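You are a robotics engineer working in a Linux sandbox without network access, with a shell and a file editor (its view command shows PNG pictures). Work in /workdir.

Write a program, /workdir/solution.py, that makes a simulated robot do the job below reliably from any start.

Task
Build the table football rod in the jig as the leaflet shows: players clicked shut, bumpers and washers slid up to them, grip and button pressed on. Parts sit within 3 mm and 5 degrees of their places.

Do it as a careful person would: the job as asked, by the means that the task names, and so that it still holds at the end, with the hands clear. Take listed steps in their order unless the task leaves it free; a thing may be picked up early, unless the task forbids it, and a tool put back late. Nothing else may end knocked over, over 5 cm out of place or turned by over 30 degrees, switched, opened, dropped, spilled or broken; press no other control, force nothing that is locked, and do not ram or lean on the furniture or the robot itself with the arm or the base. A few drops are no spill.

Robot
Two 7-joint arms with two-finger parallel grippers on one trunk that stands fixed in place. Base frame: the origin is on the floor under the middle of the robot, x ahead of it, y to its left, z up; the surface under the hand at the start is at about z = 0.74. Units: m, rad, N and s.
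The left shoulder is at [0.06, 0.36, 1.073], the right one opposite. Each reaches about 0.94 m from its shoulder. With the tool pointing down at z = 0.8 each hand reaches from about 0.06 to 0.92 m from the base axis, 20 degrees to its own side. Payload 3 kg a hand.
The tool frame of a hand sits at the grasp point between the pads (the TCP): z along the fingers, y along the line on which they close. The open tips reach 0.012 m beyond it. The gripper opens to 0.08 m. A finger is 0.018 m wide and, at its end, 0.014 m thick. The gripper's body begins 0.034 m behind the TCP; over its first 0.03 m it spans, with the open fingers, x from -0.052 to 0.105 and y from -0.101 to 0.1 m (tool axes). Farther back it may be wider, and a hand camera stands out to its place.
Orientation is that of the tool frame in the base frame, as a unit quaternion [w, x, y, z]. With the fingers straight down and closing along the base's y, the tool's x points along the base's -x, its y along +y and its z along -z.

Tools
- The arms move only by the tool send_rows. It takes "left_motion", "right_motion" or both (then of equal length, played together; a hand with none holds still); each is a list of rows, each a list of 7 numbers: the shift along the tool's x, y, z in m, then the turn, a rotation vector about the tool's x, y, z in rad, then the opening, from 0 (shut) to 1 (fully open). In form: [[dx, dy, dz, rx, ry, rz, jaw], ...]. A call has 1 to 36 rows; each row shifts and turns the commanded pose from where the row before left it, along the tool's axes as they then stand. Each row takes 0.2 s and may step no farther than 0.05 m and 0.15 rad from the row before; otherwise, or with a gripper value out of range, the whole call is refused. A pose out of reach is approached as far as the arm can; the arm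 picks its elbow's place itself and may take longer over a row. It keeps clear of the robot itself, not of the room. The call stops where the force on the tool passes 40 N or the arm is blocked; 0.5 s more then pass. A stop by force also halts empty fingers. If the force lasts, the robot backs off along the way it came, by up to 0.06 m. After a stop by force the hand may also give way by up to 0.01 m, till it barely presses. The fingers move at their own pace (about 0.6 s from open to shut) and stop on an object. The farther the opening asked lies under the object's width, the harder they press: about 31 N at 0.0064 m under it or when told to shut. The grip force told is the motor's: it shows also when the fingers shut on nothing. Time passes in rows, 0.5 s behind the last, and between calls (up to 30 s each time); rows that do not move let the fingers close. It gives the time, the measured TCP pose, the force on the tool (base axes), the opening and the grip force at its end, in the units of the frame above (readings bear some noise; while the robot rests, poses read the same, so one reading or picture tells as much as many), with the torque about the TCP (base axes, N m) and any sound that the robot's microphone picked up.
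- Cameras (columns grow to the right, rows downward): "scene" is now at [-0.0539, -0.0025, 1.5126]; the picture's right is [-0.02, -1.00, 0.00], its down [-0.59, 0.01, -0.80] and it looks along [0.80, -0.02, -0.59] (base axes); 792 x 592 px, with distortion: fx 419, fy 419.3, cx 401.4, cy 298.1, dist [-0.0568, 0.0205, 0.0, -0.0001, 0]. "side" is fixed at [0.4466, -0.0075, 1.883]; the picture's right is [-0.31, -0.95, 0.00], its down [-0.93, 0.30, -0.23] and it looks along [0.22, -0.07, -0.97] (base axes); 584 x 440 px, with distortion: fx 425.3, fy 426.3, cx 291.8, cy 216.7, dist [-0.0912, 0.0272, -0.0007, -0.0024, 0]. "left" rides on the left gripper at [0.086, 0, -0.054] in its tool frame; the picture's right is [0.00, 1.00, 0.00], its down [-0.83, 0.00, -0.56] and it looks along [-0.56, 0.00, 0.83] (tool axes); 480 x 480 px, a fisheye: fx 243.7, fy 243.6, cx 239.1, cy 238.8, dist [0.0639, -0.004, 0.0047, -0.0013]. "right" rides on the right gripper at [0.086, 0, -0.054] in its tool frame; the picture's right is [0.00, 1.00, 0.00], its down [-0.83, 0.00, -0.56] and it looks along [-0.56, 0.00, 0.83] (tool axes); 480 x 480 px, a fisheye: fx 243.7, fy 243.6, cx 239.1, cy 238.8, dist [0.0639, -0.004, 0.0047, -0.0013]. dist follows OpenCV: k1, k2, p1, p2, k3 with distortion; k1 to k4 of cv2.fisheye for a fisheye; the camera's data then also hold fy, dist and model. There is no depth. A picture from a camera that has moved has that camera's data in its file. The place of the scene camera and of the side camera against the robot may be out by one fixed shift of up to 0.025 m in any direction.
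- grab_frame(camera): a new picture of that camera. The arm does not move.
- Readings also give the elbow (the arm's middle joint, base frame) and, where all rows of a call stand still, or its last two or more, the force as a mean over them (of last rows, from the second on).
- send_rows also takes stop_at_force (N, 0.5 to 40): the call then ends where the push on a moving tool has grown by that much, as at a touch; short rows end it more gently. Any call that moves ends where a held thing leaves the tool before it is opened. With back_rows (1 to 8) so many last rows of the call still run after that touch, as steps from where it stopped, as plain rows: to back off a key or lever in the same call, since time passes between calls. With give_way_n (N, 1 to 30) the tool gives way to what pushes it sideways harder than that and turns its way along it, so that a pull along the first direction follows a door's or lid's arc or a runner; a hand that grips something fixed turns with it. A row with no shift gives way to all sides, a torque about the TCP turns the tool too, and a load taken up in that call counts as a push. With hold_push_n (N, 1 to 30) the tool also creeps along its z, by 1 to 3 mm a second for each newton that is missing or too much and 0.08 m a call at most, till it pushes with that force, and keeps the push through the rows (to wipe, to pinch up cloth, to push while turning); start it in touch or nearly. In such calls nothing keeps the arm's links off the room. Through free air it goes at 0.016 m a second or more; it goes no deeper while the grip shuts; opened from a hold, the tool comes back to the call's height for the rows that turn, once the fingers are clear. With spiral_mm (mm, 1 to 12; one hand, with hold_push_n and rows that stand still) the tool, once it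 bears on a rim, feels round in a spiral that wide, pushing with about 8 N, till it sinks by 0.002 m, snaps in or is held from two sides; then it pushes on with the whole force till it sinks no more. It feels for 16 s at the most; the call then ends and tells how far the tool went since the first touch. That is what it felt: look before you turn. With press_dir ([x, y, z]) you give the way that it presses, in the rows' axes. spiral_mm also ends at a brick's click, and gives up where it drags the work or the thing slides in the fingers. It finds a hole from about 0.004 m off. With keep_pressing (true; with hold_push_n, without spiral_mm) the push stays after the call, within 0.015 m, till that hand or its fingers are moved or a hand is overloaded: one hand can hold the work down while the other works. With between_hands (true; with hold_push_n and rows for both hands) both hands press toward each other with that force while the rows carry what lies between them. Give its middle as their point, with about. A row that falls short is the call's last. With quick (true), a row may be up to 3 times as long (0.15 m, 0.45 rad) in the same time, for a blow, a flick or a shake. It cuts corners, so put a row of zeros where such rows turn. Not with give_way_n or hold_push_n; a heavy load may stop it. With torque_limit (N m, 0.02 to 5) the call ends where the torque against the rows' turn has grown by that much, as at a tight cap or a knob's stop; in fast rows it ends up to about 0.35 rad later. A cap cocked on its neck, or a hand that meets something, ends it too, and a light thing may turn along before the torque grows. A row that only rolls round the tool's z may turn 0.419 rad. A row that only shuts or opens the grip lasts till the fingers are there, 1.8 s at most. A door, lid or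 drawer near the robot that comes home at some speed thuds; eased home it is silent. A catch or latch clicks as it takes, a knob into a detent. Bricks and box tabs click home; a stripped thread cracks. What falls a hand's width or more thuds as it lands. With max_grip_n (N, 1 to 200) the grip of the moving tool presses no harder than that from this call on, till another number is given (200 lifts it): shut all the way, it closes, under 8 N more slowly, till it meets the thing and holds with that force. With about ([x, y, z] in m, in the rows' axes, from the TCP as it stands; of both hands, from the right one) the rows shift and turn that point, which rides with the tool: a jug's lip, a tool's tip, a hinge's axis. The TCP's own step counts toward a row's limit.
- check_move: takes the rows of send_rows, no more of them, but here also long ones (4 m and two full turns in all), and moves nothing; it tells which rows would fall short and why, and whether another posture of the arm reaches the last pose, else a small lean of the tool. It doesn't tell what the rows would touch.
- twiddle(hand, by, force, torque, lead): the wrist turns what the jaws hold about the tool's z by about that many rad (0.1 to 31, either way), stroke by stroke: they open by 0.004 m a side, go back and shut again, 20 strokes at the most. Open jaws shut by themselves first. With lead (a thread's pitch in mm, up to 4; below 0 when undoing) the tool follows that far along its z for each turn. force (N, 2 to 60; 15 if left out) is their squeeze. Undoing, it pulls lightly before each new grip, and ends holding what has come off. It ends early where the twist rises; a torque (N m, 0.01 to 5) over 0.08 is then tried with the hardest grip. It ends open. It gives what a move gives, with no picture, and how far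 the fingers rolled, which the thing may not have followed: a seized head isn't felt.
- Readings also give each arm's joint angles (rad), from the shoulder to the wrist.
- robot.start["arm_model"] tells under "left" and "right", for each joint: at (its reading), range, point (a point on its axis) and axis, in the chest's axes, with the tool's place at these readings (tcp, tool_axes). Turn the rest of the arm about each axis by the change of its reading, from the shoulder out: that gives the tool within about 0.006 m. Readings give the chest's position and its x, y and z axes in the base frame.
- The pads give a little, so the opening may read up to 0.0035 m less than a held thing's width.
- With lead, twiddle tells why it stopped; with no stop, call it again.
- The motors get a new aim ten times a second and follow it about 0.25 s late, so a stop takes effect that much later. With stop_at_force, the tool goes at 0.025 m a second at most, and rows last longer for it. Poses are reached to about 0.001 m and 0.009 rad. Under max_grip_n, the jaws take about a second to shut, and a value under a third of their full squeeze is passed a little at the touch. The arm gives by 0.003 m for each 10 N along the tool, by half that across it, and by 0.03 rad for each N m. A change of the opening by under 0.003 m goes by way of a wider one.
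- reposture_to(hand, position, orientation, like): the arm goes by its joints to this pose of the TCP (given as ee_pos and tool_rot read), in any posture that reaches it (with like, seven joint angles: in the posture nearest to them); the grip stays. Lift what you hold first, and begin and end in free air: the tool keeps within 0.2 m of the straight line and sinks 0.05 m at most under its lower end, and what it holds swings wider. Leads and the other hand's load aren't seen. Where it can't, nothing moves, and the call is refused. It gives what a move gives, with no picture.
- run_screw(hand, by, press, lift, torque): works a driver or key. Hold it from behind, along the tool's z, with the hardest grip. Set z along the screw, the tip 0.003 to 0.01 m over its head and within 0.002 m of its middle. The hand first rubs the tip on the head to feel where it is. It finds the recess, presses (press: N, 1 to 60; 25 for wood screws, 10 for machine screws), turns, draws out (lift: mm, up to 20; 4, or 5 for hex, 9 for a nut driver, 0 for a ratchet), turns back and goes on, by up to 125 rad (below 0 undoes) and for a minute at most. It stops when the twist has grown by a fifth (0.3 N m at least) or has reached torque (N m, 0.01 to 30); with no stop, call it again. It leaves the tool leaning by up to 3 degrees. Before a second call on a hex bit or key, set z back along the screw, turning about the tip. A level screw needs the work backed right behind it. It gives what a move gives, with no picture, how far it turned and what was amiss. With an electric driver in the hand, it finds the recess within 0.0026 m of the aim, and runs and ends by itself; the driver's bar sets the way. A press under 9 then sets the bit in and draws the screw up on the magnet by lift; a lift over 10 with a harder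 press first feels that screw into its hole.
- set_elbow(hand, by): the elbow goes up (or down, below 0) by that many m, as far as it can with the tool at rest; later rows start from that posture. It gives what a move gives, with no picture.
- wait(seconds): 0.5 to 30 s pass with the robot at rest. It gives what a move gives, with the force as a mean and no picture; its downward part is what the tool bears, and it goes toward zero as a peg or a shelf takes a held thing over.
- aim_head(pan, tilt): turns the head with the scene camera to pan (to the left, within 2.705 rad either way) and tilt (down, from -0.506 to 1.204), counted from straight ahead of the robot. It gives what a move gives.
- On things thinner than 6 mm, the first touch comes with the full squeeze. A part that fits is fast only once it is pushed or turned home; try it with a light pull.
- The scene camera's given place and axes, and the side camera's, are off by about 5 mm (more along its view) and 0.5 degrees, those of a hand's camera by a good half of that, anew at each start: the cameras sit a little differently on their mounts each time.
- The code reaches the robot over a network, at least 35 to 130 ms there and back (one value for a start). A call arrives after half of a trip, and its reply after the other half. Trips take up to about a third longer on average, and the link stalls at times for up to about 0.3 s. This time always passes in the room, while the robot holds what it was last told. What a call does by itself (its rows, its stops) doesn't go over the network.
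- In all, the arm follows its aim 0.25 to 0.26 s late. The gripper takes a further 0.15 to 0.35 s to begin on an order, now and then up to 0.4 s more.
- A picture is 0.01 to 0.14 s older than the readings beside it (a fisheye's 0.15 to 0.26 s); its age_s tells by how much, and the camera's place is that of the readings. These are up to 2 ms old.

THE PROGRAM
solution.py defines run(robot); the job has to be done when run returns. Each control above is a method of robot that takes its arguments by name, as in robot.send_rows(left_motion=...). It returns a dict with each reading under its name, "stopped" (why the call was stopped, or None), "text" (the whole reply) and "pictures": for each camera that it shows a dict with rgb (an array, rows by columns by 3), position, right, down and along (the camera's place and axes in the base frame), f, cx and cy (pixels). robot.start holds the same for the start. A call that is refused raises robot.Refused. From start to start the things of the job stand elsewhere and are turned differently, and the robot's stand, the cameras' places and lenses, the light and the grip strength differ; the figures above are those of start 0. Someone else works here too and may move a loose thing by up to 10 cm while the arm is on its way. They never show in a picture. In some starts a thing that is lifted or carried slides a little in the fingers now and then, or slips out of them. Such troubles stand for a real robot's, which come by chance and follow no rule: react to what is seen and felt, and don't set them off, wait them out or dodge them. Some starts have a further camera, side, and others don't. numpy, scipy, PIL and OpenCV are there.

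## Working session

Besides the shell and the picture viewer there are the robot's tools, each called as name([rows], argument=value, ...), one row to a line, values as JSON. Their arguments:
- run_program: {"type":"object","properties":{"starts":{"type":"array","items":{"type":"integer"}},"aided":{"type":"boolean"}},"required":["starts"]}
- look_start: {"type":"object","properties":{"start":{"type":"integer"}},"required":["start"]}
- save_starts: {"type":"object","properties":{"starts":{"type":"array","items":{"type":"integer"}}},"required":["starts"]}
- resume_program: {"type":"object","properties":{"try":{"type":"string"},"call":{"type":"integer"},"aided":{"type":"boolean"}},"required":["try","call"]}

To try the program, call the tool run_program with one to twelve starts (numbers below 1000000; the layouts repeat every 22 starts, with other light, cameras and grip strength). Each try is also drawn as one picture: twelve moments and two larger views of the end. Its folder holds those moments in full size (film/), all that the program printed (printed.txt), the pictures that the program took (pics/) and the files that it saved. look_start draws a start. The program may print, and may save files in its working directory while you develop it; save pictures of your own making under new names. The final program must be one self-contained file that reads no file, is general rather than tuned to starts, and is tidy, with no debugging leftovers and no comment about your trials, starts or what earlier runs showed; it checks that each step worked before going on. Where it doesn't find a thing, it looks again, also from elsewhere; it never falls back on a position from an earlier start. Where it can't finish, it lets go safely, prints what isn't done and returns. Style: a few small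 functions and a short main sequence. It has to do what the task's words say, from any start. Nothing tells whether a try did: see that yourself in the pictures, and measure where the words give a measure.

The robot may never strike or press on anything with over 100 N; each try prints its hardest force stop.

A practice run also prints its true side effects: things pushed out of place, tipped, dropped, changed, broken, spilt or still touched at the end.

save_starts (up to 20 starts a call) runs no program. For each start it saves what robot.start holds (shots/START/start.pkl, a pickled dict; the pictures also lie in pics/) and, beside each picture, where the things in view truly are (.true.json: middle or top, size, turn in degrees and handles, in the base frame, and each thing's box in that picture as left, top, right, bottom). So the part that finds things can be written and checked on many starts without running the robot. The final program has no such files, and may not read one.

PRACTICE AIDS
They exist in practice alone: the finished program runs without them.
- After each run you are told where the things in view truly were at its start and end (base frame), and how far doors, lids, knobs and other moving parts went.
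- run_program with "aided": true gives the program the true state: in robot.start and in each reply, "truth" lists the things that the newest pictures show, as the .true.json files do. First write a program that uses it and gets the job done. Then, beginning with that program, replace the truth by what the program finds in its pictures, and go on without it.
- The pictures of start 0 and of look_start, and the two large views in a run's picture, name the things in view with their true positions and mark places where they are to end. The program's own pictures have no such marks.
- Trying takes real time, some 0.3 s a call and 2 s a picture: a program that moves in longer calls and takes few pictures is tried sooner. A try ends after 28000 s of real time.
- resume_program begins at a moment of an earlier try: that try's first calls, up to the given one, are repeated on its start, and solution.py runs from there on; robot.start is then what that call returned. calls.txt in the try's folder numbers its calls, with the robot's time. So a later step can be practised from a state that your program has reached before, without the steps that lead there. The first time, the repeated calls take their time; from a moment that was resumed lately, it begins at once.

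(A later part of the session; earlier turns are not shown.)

run_program(starts=[300,301,302,303,304,305,306,307,308,309,310,311])

```text
start 300: the program ran to its end; ended at 968 s after 629 calls; force stops 0; side effects: none; picture: runs/034_start300/film.png
truly, at the start (base frame, m): steel rod middle [0.905, -0.18, 0.777], turned 90.0 degrees; pegged player shell middle [0.871, 0.162, 0.749], turned -65.0 degrees; pegged player shell middle [0.67, 0.215, 0.749], turned -101.0 degrees; pegged player shell middle [0.68, 0.113, 0.749], turned -81.0 degrees; rubber bumper middle [0.639, -0.045, 0.763], turned 0.0 degrees; nylon washer middle [0.641, 0.006, 0.763], turned -180.0 degrees; rubber bumper middle [0.639, -0.315, 0.763], turned 0.0 degrees; nylon washer middle [0.642, -0.366, 0.763], turned -180.0 degrees; striped player shell middle [0.682, -0.612, 0.746], turned -94.0 degrees; striped player shell middle [0.687, -0.49, 0.746], turned -137.0 degrees; striped player shell middle [0.832, -0.498, 0.746], turned -171.0 degrees; wooden grip middle [0.641, -0.15, 0.762], turned 180.0 degrees; end button middle [0.641, -0.249, 0.761], turned 134.0 degrees
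truly, at the end (base frame, m): steel rod middle [0.81, -0.214, 0.793], turned 162.0 degrees; pegged player shell middle [0.787, -0.179, 0.789], turned -89.0 degrees; pegged player shell middle [0.787, -0.009, 0.789], turned -90.0 degrees; pegged player shell middle [0.787, -0.349, 0.789], turned -89.0 degrees; rubber bumper middle [0.81, 0.02, 0.792], turned 0.0 degrees; nylon washer middle [0.81, 0.035, 0.792], turned -180.0 degrees; rubber bumper middle [0.81, -0.379, 0.792], turned 0.0 degrees; nylon washer middle [0.81, -0.395, 0.792], turned -180.0 degrees; striped player shell middle [0.787, -0.009, 0.8], turned -90.0 degrees; striped player shell middle [0.787, -0.349, 0.8], turned -89.0 degrees; striped player shell middle [0.787, -0.179, 0.8], turned -89.0 degrees; wooden grip middle [0.81, -0.552, 0.793], turned 2.0 degrees; end button middle [0.809, -0.602, 0.793], turned 0.0 degrees; floor fan vanes middle [0.45, 0.714, 0.99], turned to 0.0 degrees (shut 0.0, open 180.0)
truly, parts that move: floor fan vanes turns from 0 (shut) to 180 (open) degrees: 0 at the start, 0 to 0 on the way, 0 at the end
The rod is built.

start 301: the program ran to its end; ended at 918 s after 584 calls; force stops 0; side effects: none; picture: runs/034_start301/film.png
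truly, at the start (base frame, m): steel rod middle [0.905, -0.13, 0.777], turned 90.0 degrees; pegged player shell middle [0.673, 0.127, 0.749], turned -69.0 degrees; pegged player shell middle [0.77, 0.218, 0.749], turned -88.0 degrees; pegged player shell middle [0.76, 0.353, 0.749], turned -105.0 degrees; rubber bumper middle [0.639, 0.005, 0.763], turned 0.0 degrees; nylon washer middle [0.641, 0.056, 0.763], turned -180.0 degrees; rubber bumper middle [0.639, -0.265, 0.763], turned 0.0 degrees; nylon washer middle [0.642, -0.316, 0.763], turned -180.0 degrees; striped player shell middle [0.582, -0.187, 0.746], turned 6.0 degrees; striped player shell middle [0.772, -0.47, 0.746], turned -3.0 degrees; striped player shell middle [0.625, -0.497, 0.746], turned 74.0 degrees; wooden grip middle [0.641, -0.1, 0.762], turned 180.0 degrees; end button middle [0.641, -0.199, 0.761], turned 134.0 degrees
truly, at the end (base frame, m): steel rod middle [0.81, -0.164, 0.793], turned 149.0 degrees; pegged player shell middle [0.787, -0.299, 0.789], turned -89.0 degrees; pegged player shell middle [0.787, -0.129, 0.789], turned -89.0 degrees; pegged player shell middle [0.787, 0.041, 0.789], turned -90.0 degrees; rubber bumper middle [0.81, 0.07, 0.792], turned 0.0 degrees; nylon washer middle [0.809, 0.085, 0.792], turned -180.0 degrees; rubber bumper middle [0.81, -0.329, 0.792], turned 0.0 degrees; nylon washer middle [0.811, -0.344, 0.792], turned 180.0 degrees; striped player shell middle [0.787, -0.299, 0.8], turned -89.0 degrees; striped player shell middle [0.787, 0.041, 0.8], turned -90.0 degrees; striped player shell middle [0.787, -0.129, 0.8], turned -89.0 degrees; wooden grip middle [0.811, -0.502, 0.793], turned 179.0 degrees; end button middle [0.811, -0.552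, 0.793], turned 178.0 degrees; floor fan vanes middle [0.45, 0.764, 0.99], turned to 0.0 degrees (shut 0.0, open 180.0)
truly, parts that move: floor fan vanes turns from 0 (shut) to 180 (open) degrees: 0 at the start, 0 to 0 on the way, 0 at the end
The rod is built.

start 302: the program ran to its end; ended at 953 s after 593 calls; force stops 0; side effects: none; picture: runs/034_start302/film.png
truly, at the start (base frame, m): steel rod middle [0.905, -0.18, 0.777], turned 90.0 degrees; pegged player shell middle [0.832, 0.161, 0.749], turned -176.0 degrees; pegged player shell middle [0.683, 0.31, 0.749], turned -121.0 degrees; pegged player shell middle [0.695, 0.145, 0.749], turned -61.0 degrees; rubber bumper middle [0.639, -0.045, 0.763], turned 0.0 degrees; nylon washer middle [0.641, 0.006, 0.763], turned -180.0 degrees; rubber bumper middle [0.639, -0.315, 0.763], turned 0.0 degrees; nylon washer middle [0.641, -0.366, 0.763], turned -180.0 degrees; striped player shell middle [0.627, -0.428, 0.746], turned 94.0 degrees; striped player shell middle [0.824, -0.504, 0.746], turned 118.0 degrees; striped player shell middle [0.673, -0.602, 0.746], turned 103.0 degrees; wooden grip middle [0.641, -0.15, 0.762], turned 180.0 degrees; end button middle [0.641, -0.249, 0.761], turned 134.0 degrees
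truly, at the end (base frame, m): steel rod middle [0.81, -0.214, 0.793], turned 158.0 degrees; pegged player shell middle [0.787, -0.01, 0.789], turned -90.0 degrees; pegged player shell middle [0.787, -0.179, 0.789], turned -89.0 degrees; pegged player shell middle [0.787, -0.349, 0.789], turned -89.0 degrees; rubber bumper middle [0.81, 0.02, 0.792], turned 0.0 degrees; nylon washer middle [0.81, 0.035, 0.792], turned 0.0 degrees; rubber bumper middle [0.81, -0.379, 0.792], turned 0.0 degrees; nylon washer middle [0.81, -0.395, 0.792], turned -180.0 degrees; striped player shell middle [0.787, -0.179, 0.8], turned -89.0 degrees; striped player shell middle [0.787, -0.349, 0.8], turned -89.0 degrees; striped player shell middle [0.787, -0.01, 0.8], turned -90.0 degrees; wooden grip middle [0.81, -0.552, 0.793], turned 174.0 degrees; end button middle [0.81, -0.602, 0.793], turned 0.0 degrees; floor fan vanes middle [0.45, 0.713, 0.99], turned to 0.0 degrees (shut 0.0, open 180.0)
truly, parts that move: floor fan vanes turns from 0 (shut) to 180 (open) degrees: 0 at the start, 0 to 0 on the way, 0 at the end
The rod is built.

start 303: the program ran to its end; ended at 1613 s after 726 calls; force stops 0; side effects: rod washer on the floor; picture: runs/034_start303/film.png
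truly, at the start (base frame, m): steel rod middle [0.905, 0.07, 0.777], turned 90.0 degrees; pegged player shell middle [0.745, 0.343, 0.749], turned -115.0 degrees; pegged player shell middle [0.79, 0.565, 0.749], turned 126.0 degrees; pegged player shell middle [0.695, 0.462, 0.749], turned 74.0 degrees; rubber bumper middle [0.639, 0.205, 0.763], turned 0.0 degrees; nylon washer middle [0.641, 0.256, 0.763], turned -180.0 degrees; rubber bumper middle [0.639, -0.065, 0.763], turned 0.0 degrees; nylon washer middle [0.641, -0.116, 0.763], turned -180.0 degrees; striped player shell middle [0.677, -0.223, 0.746], turned -131.0 degrees; striped player shell middle [0.796, -0.379, 0.746], turned 122.0 degrees; striped player shell middle [0.671, -0.387, 0.746], turned 16.0 degrees; wooden grip middle [0.641, 0.1, 0.762], turned 180.0 degrees; end button middle [0.641, 0.001, 0.761], turned 134.0 degrees
truly, at the end (base frame, m): steel rod middle [0.81, 0.037, 0.793], turned 105.0 degrees; pegged player shell middle [0.787, 0.241, 0.789], turned -89.0 degrees; pegged player shell middle [0.787, -0.099, 0.789], turned -89.0 degrees; pegged player shell middle [0.787, 0.071, 0.789], turned -89.0 degrees; rubber bumper middle [0.81, 0.272, 0.792], turned -180.0 degrees; nylon washer middle [0.81, -0.145, 0.792], turned 180.0 degrees; rubber bumper middle [0.81, -0.129, 0.792], turned 0.0 degrees; nylon washer middle [0.551, -0.879, 0.015], turned -103.0 degrees; striped player shell middle [0.787, -0.099, 0.8], turned -89.0 degrees; striped player shell middle [0.787, 0.071, 0.8], turned -89.0 degrees; striped player shell middle [0.787, 0.241, 0.8], turned -89.0 degrees; wooden grip middle [0.641, 0.1, 0.762], turned 180.0 degrees; end button middle [0.641, 0.001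, 0.761], turned 134.0 degrees; floor fan vanes middle [0.45, 0.963, 0.99], turned to 0.0 degrees (shut 0.0, open 180.0)
truly, parts that move: floor fan vanes turns from 0 (shut) to 180 (open) degrees: 0 at the start, 0 to 0 on the way, 0 at the end
right washer: stopped in row 9 (right hand): the held thing left the tool; the commanded pose is now the measured one
right washer: stopped in row 19 (right hand): the held thing left the tool; the commanded pose is now the measured one
right washer: out of reach
left washer: no washer is to be seen
left washer: no washer is to be seen
left washer: no washer is to be seen
left washer: no washer is to be seen
left washer: no washer is to be seen
left washer: no washer is to be seen
Not done: left washer, grip, button, last check of the left washer, last check of the right washer

start 304: the program ran to its end; ended at 940 s after 630 calls; force stops 1, the hardest at 40 N; side effects: none; picture: runs/034_start304/film.png
truly, at the start (base frame, m): steel rod middle [0.905, -0.13, 0.777], turned 90.0 degrees; pegged player shell middle [0.671, 0.177, 0.749], turned -68.0 degrees; pegged player shell middle [0.824, 0.165, 0.749], turned 133.0 degrees; pegged player shell middle [0.791, 0.299, 0.749], turned -143.0 degrees; rubber bumper middle [0.639, 0.005, 0.763], turned 0.0 degrees; nylon washer middle [0.641, 0.056, 0.763], turned -180.0 degrees; rubber bumper middle [0.639, -0.265, 0.763], turned 0.0 degrees; nylon washer middle [0.642, -0.316, 0.763], turned -180.0 degrees; striped player shell middle [0.669, -0.46, 0.746], turned -80.0 degrees; striped player shell middle [0.822, -0.411, 0.746], turned -70.0 degrees; striped player shell middle [0.635, -0.557, 0.746], turned 129.0 degrees; wooden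 grip middle [0.641, -0.1, 0.762], turned 180.0 degrees; end button middle [0.641, -0.199, 0.761], turned 134.0 degrees
truly, at the end (base frame, m): steel rod middle [0.81, -0.164, 0.793], turned 161.0 degrees; pegged player shell middle [0.787, -0.299, 0.789], turned -89.0 degrees; pegged player shell middle [0.787, -0.129, 0.789], turned -89.0 degrees; pegged player shell middle [0.787, 0.04, 0.789], turned -90.0 degrees; rubber bumper middle [0.81, 0.069, 0.792], turned 0.0 degrees; nylon washer middle [0.81, 0.085, 0.792], turned -180.0 degrees; rubber bumper middle [0.81, -0.329, 0.792], turned 180.0 degrees; nylon washer middle [0.81, -0.345, 0.792], turned 180.0 degrees; striped player shell middle [0.787, -0.129, 0.8], turned -89.0 degrees; striped player shell middle [0.787, -0.299, 0.8], turned -89.0 degrees; striped player shell middle [0.787, 0.04, 0.8], turned -89.0 degrees; wooden grip middle [0.81, -0.503, 0.793], turned 175.0 degrees; end button middle [0.81, -0.553, 0.793], turned 179.0 degrees; floor fan vanes middle [0.45, 0.764, 0.99], turned to 0.0 degrees (shut 0.0, open 180.0)
truly, parts that move: floor fan vanes turns from 0 (shut) to 180 (open) degrees: 0 at the start, 0 to 0 on the way, 0 at the end
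The rod is built.

start 305: the program ran to its end; ended at 890 s after 581 calls; force stops 0; side effects: none; picture: runs/034_start305/film.png
truly, at the start (base frame, m): steel rod middle [0.905, -0.08, 0.777], turned 90.0 degrees; pegged player shell middle [0.676, 0.249, 0.749], turned 58.0 degrees; pegged player shell middle [0.824, 0.246, 0.749], turned 179.0 degrees; pegged player shell middle [0.752, 0.445, 0.749], turned 100.0 degrees; rubber bumper middle [0.639, 0.055, 0.763], turned 0.0 degrees; nylon washer middle [0.641, 0.106, 0.763], turned -180.0 degrees; rubber bumper middle [0.639, -0.215, 0.763], turned 0.0 degrees; nylon washer middle [0.641, -0.266, 0.763], turned -180.0 degrees; striped player shell middle [0.685, -0.339, 0.746], turned -99.0 degrees; striped player shell middle [0.782, -0.445, 0.747], turned -99.0 degrees; striped player shell middle [0.7, -0.577, 0.746], turned -145.0 degrees; wooden grip middle [0.641, -0.05, 0.762], turned 180.0 degrees; end button middle [0.641, -0.149, 0.761], turned 134.0 degrees
truly, at the end (base frame, m): steel rod middle [0.81, -0.114, 0.793], turned 169.0 degrees; pegged player shell middle [0.787, -0.079, 0.789], turned -89.0 degrees; pegged player shell middle [0.787, -0.249, 0.789], turned -89.0 degrees; pegged player shell middle [0.787, 0.09, 0.789], turned -90.0 degrees; rubber bumper middle [0.81, 0.12, 0.792], turned -180.0 degrees; nylon washer middle [0.81, 0.135, 0.792], turned -180.0 degrees; rubber bumper middle [0.81, -0.279, 0.792], turned 180.0 degrees; nylon washer middle [0.81, -0.295, 0.792], turned 180.0 degrees; striped player shell middle [0.787, 0.09, 0.8], turned -90.0 degrees; striped player shell middle [0.787, -0.249, 0.8], turned -89.0 degrees;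 striped player shell middle [0.787, -0.079, 0.8], turned -89.0 degrees; wooden grip middle [0.81, -0.452, 0.793], turned 180.0 degrees; end button middle [0.81, -0.502, 0.793], turned 180.0 degrees; floor fan vanes middle [0.45, 0.813, 0.99], turned to 0.0 degrees (shut 0.0, open 180.0)
truly, parts that move: floor fan vanes turns from 0 (shut) to 180 (open) degrees: 0 at the start, 0 to 0 on the way, 0 at the end
The rod is built.

start 306: the program ran to its end; ended at 969 s after 620 calls; force stops 0; side effects: none; picture: runs/034_start306/film.png
truly, at the start (base frame, m): steel rod middle [0.905, -0.13, 0.777], turned 90.0 degrees; pegged player shell middle [0.761, 0.204, 0.749], turned -13.0 degrees; pegged player shell middle [0.608, 0.164, 0.749], turned 126.0 degrees; pegged player shell middle [0.654, 0.34, 0.749], turned 70.0 degrees; rubber bumper middle [0.639, 0.005, 0.763], turned 0.0 degrees; nylon washer middle [0.641, 0.056, 0.763], turned -180.0 degrees; rubber bumper middle [0.639, -0.265, 0.763], turned 0.0 degrees; nylon washer middle [0.642, -0.316, 0.763], turned -180.0 degrees; striped player shell middle [0.841, -0.591, 0.746], turned -1.0 degrees; striped player shell middle [0.797, -0.459, 0.746], turned 103.0 degrees; striped player shell middle [0.612, -0.599, 0.746], turned 166.0 degrees; wooden grip middle [0.641, -0.1, 0.762], turned 180.0 degrees; end button middle [0.641, -0.199, 0.761], turned 134.0 degrees
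truly, at the end (base frame, m): steel rod middle [0.81, -0.164, 0.793], turned 174.0 degrees; pegged player shell middle [0.787, -0.129, 0.789], turned -89.0 degrees; pegged player shell middle [0.787, -0.299, 0.789], turned -89.0 degrees; pegged player shell middle [0.787, 0.041, 0.789], turned -90.0 degrees; rubber bumper middle [0.81, 0.07, 0.792], turned 0.0 degrees; nylon washer middle [0.81, 0.085, 0.792], turned -180.0 degrees; rubber bumper middle [0.81, -0.329, 0.792], turned 180.0 degrees; nylon washer middle [0.81, -0.344, 0.792], turned 180.0 degrees; striped player shell middle [0.787, -0.299, 0.8], turned -89.0 degrees; striped player shell middle [0.787, -0.129, 0.8], turned -89.0 degrees; striped player shell middle [0.787, 0.041, 0.8], turned -90.0 degrees; wooden grip middle [0.81, -0.502, 0.793], turned 179.0 degrees; end button middle [0.81, -0.552, 0.793], turned 6.0 degrees; floor fan vanes middle [0.45, 0.764, 0.99], turned to 0.0 degrees (shut 0.0, open 180.0)
truly, parts that move: floor fan vanes turns from 0 (shut) to 180 (open) degrees: 0 at the start, 0 to 0 on the way, 0 at the end
The rod is built.

start 307: the program ran to its end; ended at 953 s after 628 calls; force stops 0; side effects: none; picture: runs/034_start307/film.png
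truly, at the start (base frame, m): steel rod middle [0.905, -0.13, 0.777], turned 90.0 degrees; pegged player shell middle [0.643, 0.121, 0.749], turned 109.0 degrees; pegged player shell middle [0.698, 0.221, 0.749], turned 105.0 degrees; pegged player shell middle [0.705, 0.331, 0.749], turned -52.0 degrees; rubber bumper middle [0.639, 0.005, 0.763], turned 0.0 degrees; nylon washer middle [0.641, 0.056, 0.763], turned -180.0 degrees; rubber bumper middle [0.639, -0.265, 0.763], turned 0.0 degrees; nylon washer middle [0.641, -0.316, 0.763], turned -180.0 degrees; striped player shell middle [0.681, -0.305, 0.746], turned 5.0 degrees; striped player shell middle [0.826, -0.548, 0.746], turned 22.0 degrees; striped player shell middle [0.652, -0.532, 0.746], turned 42.0 degrees; wooden grip middle [0.641, -0.1, 0.762], turned 180.0 degrees; end button middle [0.641, -0.199, 0.761], turned 134.0 degrees
truly, at the end (base frame, m): steel rod middle [0.81, -0.163, 0.793], turned 174.0 degrees; pegged player shell middle [0.787, -0.299, 0.789], turned -89.0 degrees; pegged player shell middle [0.787, -0.129, 0.789], turned -89.0 degrees; pegged player shell middle [0.787, 0.041, 0.789], turned -90.0 degrees; rubber bumper middle [0.81, 0.07, 0.792], turned -179.0 degrees; nylon washer middle [0.81, 0.085, 0.792], turned -180.0 degrees; rubber bumper middle [0.81, -0.329, 0.792], turned 180.0 degrees; nylon washer middle [0.81, -0.345, 0.792], turned 180.0 degrees; striped player shell middle [0.787, -0.3, 0.8], turned -88.0 degrees; striped player shell middle [0.787, 0.041, 0.8], turned -89.0 degrees; striped player shell middle [0.787, -0.129, 0.8], turned -89.0 degrees; wooden grip middle [0.81, -0.502, 0.793], turned 179.0 degrees; end button middle [0.81, -0.552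, 0.793], turned 5.0 degrees; floor fan vanes middle [0.45, 0.763, 0.99], turned to 0.0 degrees (shut 0.0, open 180.0)
truly, parts that move: floor fan vanes turns from 0 (shut) to 180 (open) degrees: 0 at the start, 0 to 0 on the way, 0 at the end
The rod is built.

start 308: the program ran to its end; ended at 937 s after 612 calls; force stops 0; side effects: none; picture: runs/034_start308/film.png
truly, at the start (base frame, m): steel rod middle [0.905, -0.13, 0.777], turned 90.0 degrees; pegged player shell middle [0.641, 0.115, 0.749], turned -115.0 degrees; pegged player shell middle [0.776, 0.279, 0.749], turned 8.0 degrees; pegged player shell middle [0.673, 0.287, 0.749], turned 170.0 degrees; rubber bumper middle [0.639, 0.005, 0.763], turned 0.0 degrees; nylon washer middle [0.641, 0.056, 0.763], turned -180.0 degrees; rubber bumper middle [0.639, -0.265, 0.763], turned 0.0 degrees; nylon washer middle [0.641, -0.316, 0.763], turned -180.0 degrees; striped player shell middle [0.713, -0.464, 0.746], turned -2.0 degrees; striped player shell middle [0.624, -0.427, 0.746], turned -24.0 degrees; striped player shell middle [0.766, -0.668, 0.746], turned 107.0 degrees; wooden grip middle [0.641, -0.1, 0.762], turned 180.0 degrees; end button middle [0.641, -0.199, 0.761], turned 134.0 degrees
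truly, at the end (base frame, m): steel rod middle [0.81, -0.163, 0.793], turned 170.0 degrees; pegged player shell middle [0.787, -0.299, 0.789], turned -89.0 degrees; pegged player shell middle [0.788, 0.041, 0.789], turned -89.0 degrees; pegged player shell middle [0.787, -0.129, 0.789], turned -89.0 degrees; rubber bumper middle [0.81, 0.07, 0.792], turned 0.0 degrees; nylon washer middle [0.81, 0.085, 0.792], turned -179.0 degrees; rubber bumper middle [0.81, -0.329, 0.792], turned 180.0 degrees; nylon washer middle [0.81, -0.345, 0.792], turned 180.0 degrees; striped player shell middle [0.787, -0.299, 0.8], turned -89.0 degrees; striped player shell middle [0.787, -0.129, 0.8], turned -89.0 degrees; striped player shell middle [0.788, 0.041, 0.8], turned -90.0 degrees; wooden grip middle [0.81, -0.502, 0.793], turned 179.0 degrees; end button middle [0.81, -0.552, 0.793], turned 174.0 degrees; floor fan vanes middle [0.45, 0.763, 0.99], turned to 0.0 degrees (shut 0.0, open 180.0)
truly, parts that move: floor fan vanes turns from 0 (shut) to 180 (open) degrees: 0 at the start, 0 to 0 on the way, 0 at the end
The rod is built.

start 309: the program ran to its end; ended at 892 s after 581 calls; force stops 1, the hardest at 40 N; side effects: none; picture: runs/034_start309/film.png
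truly, at the start (base frame, m): steel rod middle [0.905, -0.13, 0.777], turned 90.0 degrees; pegged player shell middle [0.624, 0.179, 0.749], turned -34.0 degrees; pegged player shell middle [0.841, 0.239, 0.749], turned 170.0 degrees; pegged player shell middle [0.646, 0.299, 0.749], turned -73.0 degrees; rubber bumper middle [0.639, 0.005, 0.763], turned 0.0 degrees; nylon washer middle [0.641, 0.056, 0.763], turned -180.0 degrees; rubber bumper middle [0.639, -0.265, 0.763], turned 0.0 degrees; nylon washer middle [0.642, -0.316, 0.763], turned -180.0 degrees; striped player shell middle [0.58, -0.186, 0.746], turned -178.0 degrees; striped player shell middle [0.854, -0.471, 0.746], turned -109.0 degrees; striped player shell middle [0.709, -0.524, 0.746], turned -115.0 degrees; wooden grip middle [0.641, -0.1, 0.762], turned 180.0 degrees; end button middle [0.641, -0.199, 0.761], turned 134.0 degrees
truly, at the end (base frame, m): steel rod middle [0.81, -0.163, 0.793], turned 176.0 degrees; pegged player shell middle [0.788, -0.299, 0.789], turned -89.0 degrees; pegged player shell middle [0.787, 0.041, 0.789], turned -90.0 degrees; pegged player shell middle [0.787, -0.129, 0.789], turned -89.0 degrees; rubber bumper middle [0.81, 0.07, 0.792], turned -180.0 degrees; nylon washer middle [0.81, 0.085, 0.792], turned -180.0 degrees; rubber bumper middle [0.81, -0.329, 0.792], turned 0.0 degrees; nylon washer middle [0.81, -0.345, 0.792], turned -180.0 degrees; striped player shell middle [0.787, 0.041, 0.8], turned -90.0 degrees; striped player shell middle [0.788, -0.299, 0.8], turned -88.0 degrees; striped player shell middle [0.787, -0.129, 0.8], turned -88.0 degrees; wooden grip middle [0.811, -0.502, 0.793], turned 180.0 degrees; end button middle [0.811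, -0.552, 0.793], turned 1.0 degrees; floor fan vanes middle [0.45, 0.764, 0.99], turned to 0.0 degrees (shut 0.0, open 180.0)
truly, parts that move: floor fan vanes turns from 0 (shut) to 180 (open) degrees: 0 at the start, 0 to 0 on the way, 0 at the end
The rod is built.

start 310: the program ran to its end; ended at 1097 s after 666 calls; force stops 0; side effects: none; picture: runs/034_start310/film.png
truly, at the start (base frame, m): steel rod middle [0.905, -0.13, 0.777], turned 90.0 degrees; pegged player shell middle [0.755, 0.308, 0.749], turned -122.0 degrees; pegged player shell middle [0.818, 0.18, 0.749], turned 39.0 degrees; pegged player shell middle [0.636, 0.2, 0.749], turned 114.0 degrees; rubber bumper middle [0.639, 0.005, 0.763], turned 0.0 degrees; nylon washer middle [0.641, 0.056, 0.763], turned -180.0 degrees; rubber bumper middle [0.639, -0.265, 0.763], turned 0.0 degrees; nylon washer middle [0.641, -0.316, 0.763], turned -180.0 degrees; striped player shell middle [0.64, -0.568, 0.746], turned 122.0 degrees; striped player shell middle [0.635, -0.415, 0.746], turned 110.0 degrees; striped player shell middle [0.862, -0.47, 0.746], turned 0.0 degrees; wooden grip middle [0.641, -0.1, 0.762], turned 180.0 degrees; end button middle [0.641, -0.199, 0.761], turned 134.0 degrees
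truly, at the end (base frame, m): steel rod middle [0.81, -0.164, 0.793], turned 152.0 degrees; pegged player shell middle [0.788, -0.129, 0.789], turned -89.0 degrees; pegged player shell middle [0.788, 0.04, 0.789], turned -90.0 degrees; pegged player shell middle [0.788, -0.299, 0.789], turned -89.0 degrees; rubber bumper middle [0.811, 0.069, 0.792], turned -179.0 degrees; nylon washer middle [0.811, 0.085, 0.792], turned -179.0 degrees; rubber bumper middle [0.81, -0.329, 0.792], turned 180.0 degrees; nylon washer middle [0.81, -0.344, 0.792], turned 180.0 degrees; striped player shell middle [0.788, 0.04, 0.8], turned -90.0 degrees; striped player shell middle [0.788, -0.129, 0.8], turned -89.0 degrees; striped player shell middle [0.788, -0.299, 0.8], turned -89.0 degrees; wooden grip middle [0.81, -0.502, 0.793], turned 180.0 degrees; end button middle [0.81, -0.553, 0.793], turned 179.0 degrees
truly, parts that move: floor fan vanes turns from 0 (shut) to 180 (open) degrees: 0 at the start, 0 to 0 on the way, 0 at the end
left striped shell: stopped in row 8 (right hand): the held thing left the tool; the commanded pose is now the measured one
The rod is built.

start 311: the program ran to its end; ended at 922 s after 614 calls; force stops 1, the hardest at 40 N; side effects: none; picture: runs/034_start311/film.png
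truly, at the start (base frame, m): steel rod middle [0.905, -0.13, 0.777], turned 90.0 degrees; pegged player shell middle [0.798, 0.188, 0.749], turned 44.0 degrees; pegged player shell middle [0.582, 0.144, 0.749], turned 172.0 degrees; pegged player shell middle [0.703, 0.351, 0.749], turned -69.0 degrees; rubber bumper middle [0.639, 0.005, 0.763], turned 0.0 degrees; nylon washer middle [0.641, 0.056, 0.763], turned -180.0 degrees; rubber bumper middle [0.639, -0.265, 0.763], turned 0.0 degrees; nylon washer middle [0.642, -0.316, 0.763], turned -180.0 degrees; striped player shell middle [0.811, -0.45, 0.746], turned -133.0 degrees; striped player shell middle [0.635, -0.422, 0.746], turned -62.0 degrees; striped player shell middle [0.664, -0.571, 0.746], turned -162.0 degrees; wooden grip middle [0.641, -0.1, 0.762], turned 180.0 degrees; end button middle [0.641, -0.199, 0.761], turned 134.0 degrees
truly, at the end (base frame, m): steel rod middle [0.81, -0.164, 0.793], turned 150.0 degrees; pegged player shell middle [0.787, -0.129, 0.789], turned -89.0 degrees; pegged player shell middle [0.787, -0.299, 0.789], turned -89.0 degrees; pegged player shell middle [0.787, 0.04, 0.789], turned -90.0 degrees; rubber bumper middle [0.81, 0.069, 0.792], turned 0.0 degrees; nylon washer middle [0.81, 0.084, 0.792], turned -180.0 degrees; rubber bumper middle [0.81, -0.329, 0.792], turned 0.0 degrees; nylon washer middle [0.81, -0.345, 0.792], turned 180.0 degrees; striped player shell middle [0.787, -0.129, 0.8], turned -89.0 degrees; striped player shell middle [0.787, -0.299, 0.8], turned -88.0 degrees; striped player shell middle [0.787, 0.04, 0.8], turned -90.0 degrees; wooden grip middle [0.81, -0.503, 0.793], turned 180.0 degrees; end button middle [0.81, -0.553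, 0.793], turned 1.0 degrees; floor fan vanes middle [0.45, 0.764, 0.99], turned to 0.0 degrees (shut 0.0, open 180.0)
truly, parts that move: floor fan vanes turns from 0 (shut) to 180 (open) degrees: 0 at the start, 0 to 0 on the way, 0 at the end
The rod is built.
```

View /workdir/runs/034_start303/film.png

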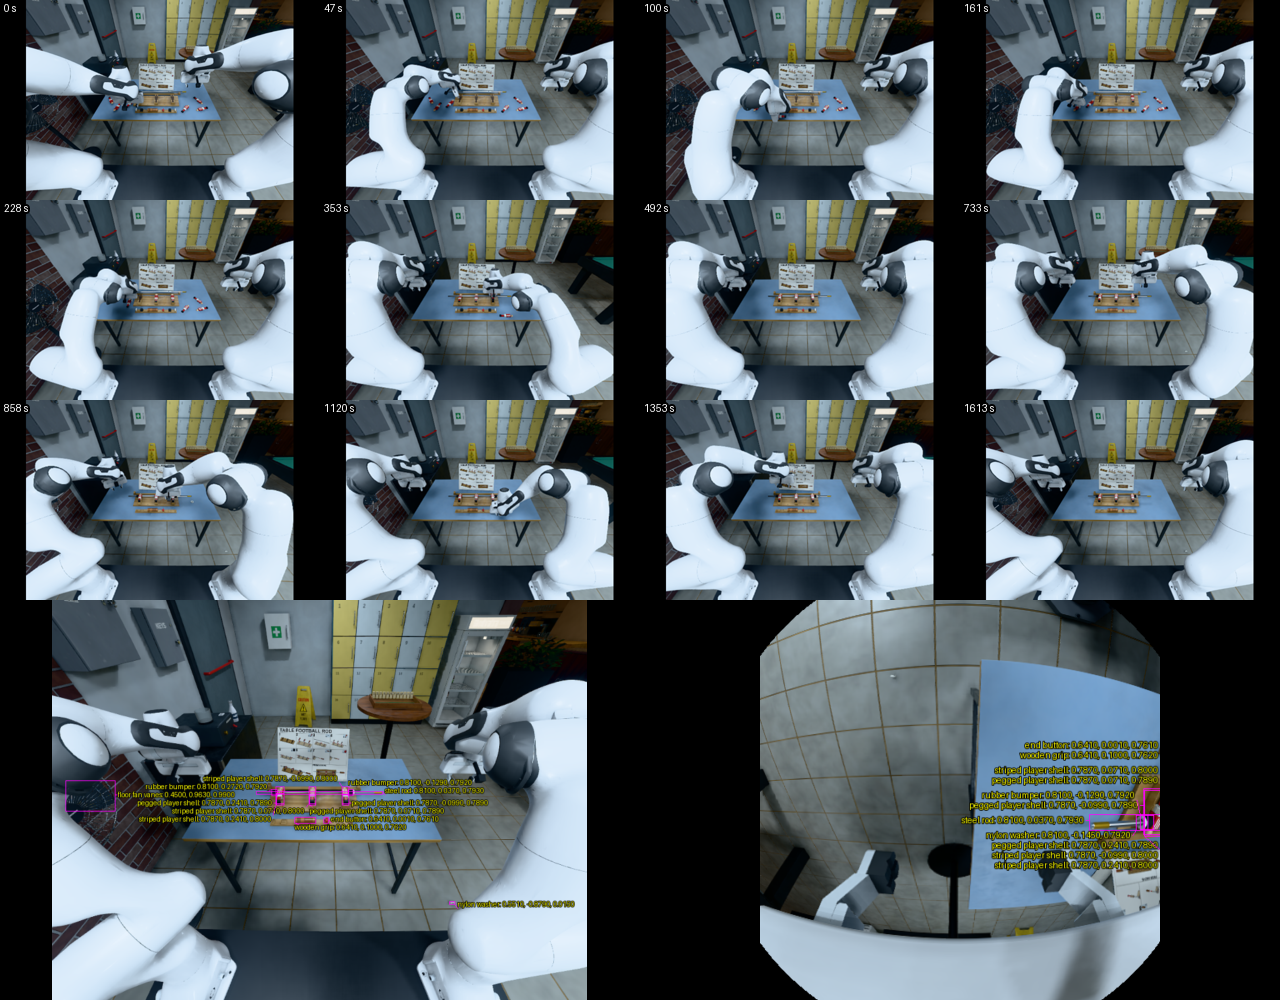

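```bash
cd /workdir && ls runs/034_start303 runs/034_start303/pics | head -120 && cat runs/034_start303/printed.txt && wc runs/034_start303/calls.txt && head -5 runs/034_start303/calls.txt | cut -c1-300
```

```text
runs/034_start303:
calls.txt
film
film.png
pics
printed.txt
solution.py

runs/034_start303/pics:
000_left.json
000_left.png
000_right.json
000_right.png
000_scene.json
000_scene.png
000_side.json
000_side.png
002_right.json
002_right.png
003_left.json
003_left.png
006_right.json
006_right.png
007_left.json
007_left.png
011_right.json
011_right.png
014_right.json
014_right.png
016_right.json
016_right.png
019_right.json
019_right.png
022_right.json
022_right.png
026_left.json
026_left.png
029_left.json
029_left.png
031_left.json
031_left.png
034_left.json
034_left.png
037_left.json
037_left.png
040_left.json
040_left.png
042_left.json
042_left.png
054_left.json
054_left.png
069_right.json
069_right.png
072_right.json
072_right.png
083_right.json
083_right.png
094_right.json
094_right.png
096_right.json
096_right.png
100_left.json
100_left.png
102_left.json
102_left.png
113_left.json
113_left.png
124_left.json
124_left.png
126_left.json
126_left.png
129_left.json
129_left.png
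131_left.json
131_left.png
141_left.json
141_left.png
153_left.json
153_left.png
155_left.json
155_left.png
167_left.json
167_left.png
178_left.json
178_left.png
180_left.json
180_left.png
183_right.json
183_right.png
185_right.json
185_right.png
195_right.json
195_right.png
207_right.json
207_right.png
209_right.json
209_right.png
230_right.json
230_right.png
232_right.json
232_right.png
236_right.json
236_right.png
238_right.json
238_right.png
248_right.json
248_right.png
259_right.json
259_right.png
261_right.json
261_right.png
265_left.json
265_left.png
267_left.json
267_left.png
276_left.json
276_left.png
287_left.json
287_left.png
289_left.json
right washer: stopped in row 9 (right hand): the held thing left the tool; the commanded pose is now the measured one
right washer: stopped in row 19 (right hand): the held thing left the tool; the commanded pose is now the measured one
right washer: out of reach
left washer: no washer is to be seen
left washer: no washer is to be seen
left washer: no washer is to be seen
left washer: no washer is to be seen
left washer: no washer is to be seen
left washer: no washer is to be seen
Not done: left washer, grip, button, last check of the left washer, last check of the right washer
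  726  2904 16187 runs/034_start303/calls.txt
1 2.8 s send_rows
2 2.9 s grab_frame
3 3.0 s grab_frame
4 5.8 s send_rows
5 5.9 s grab_frame
```

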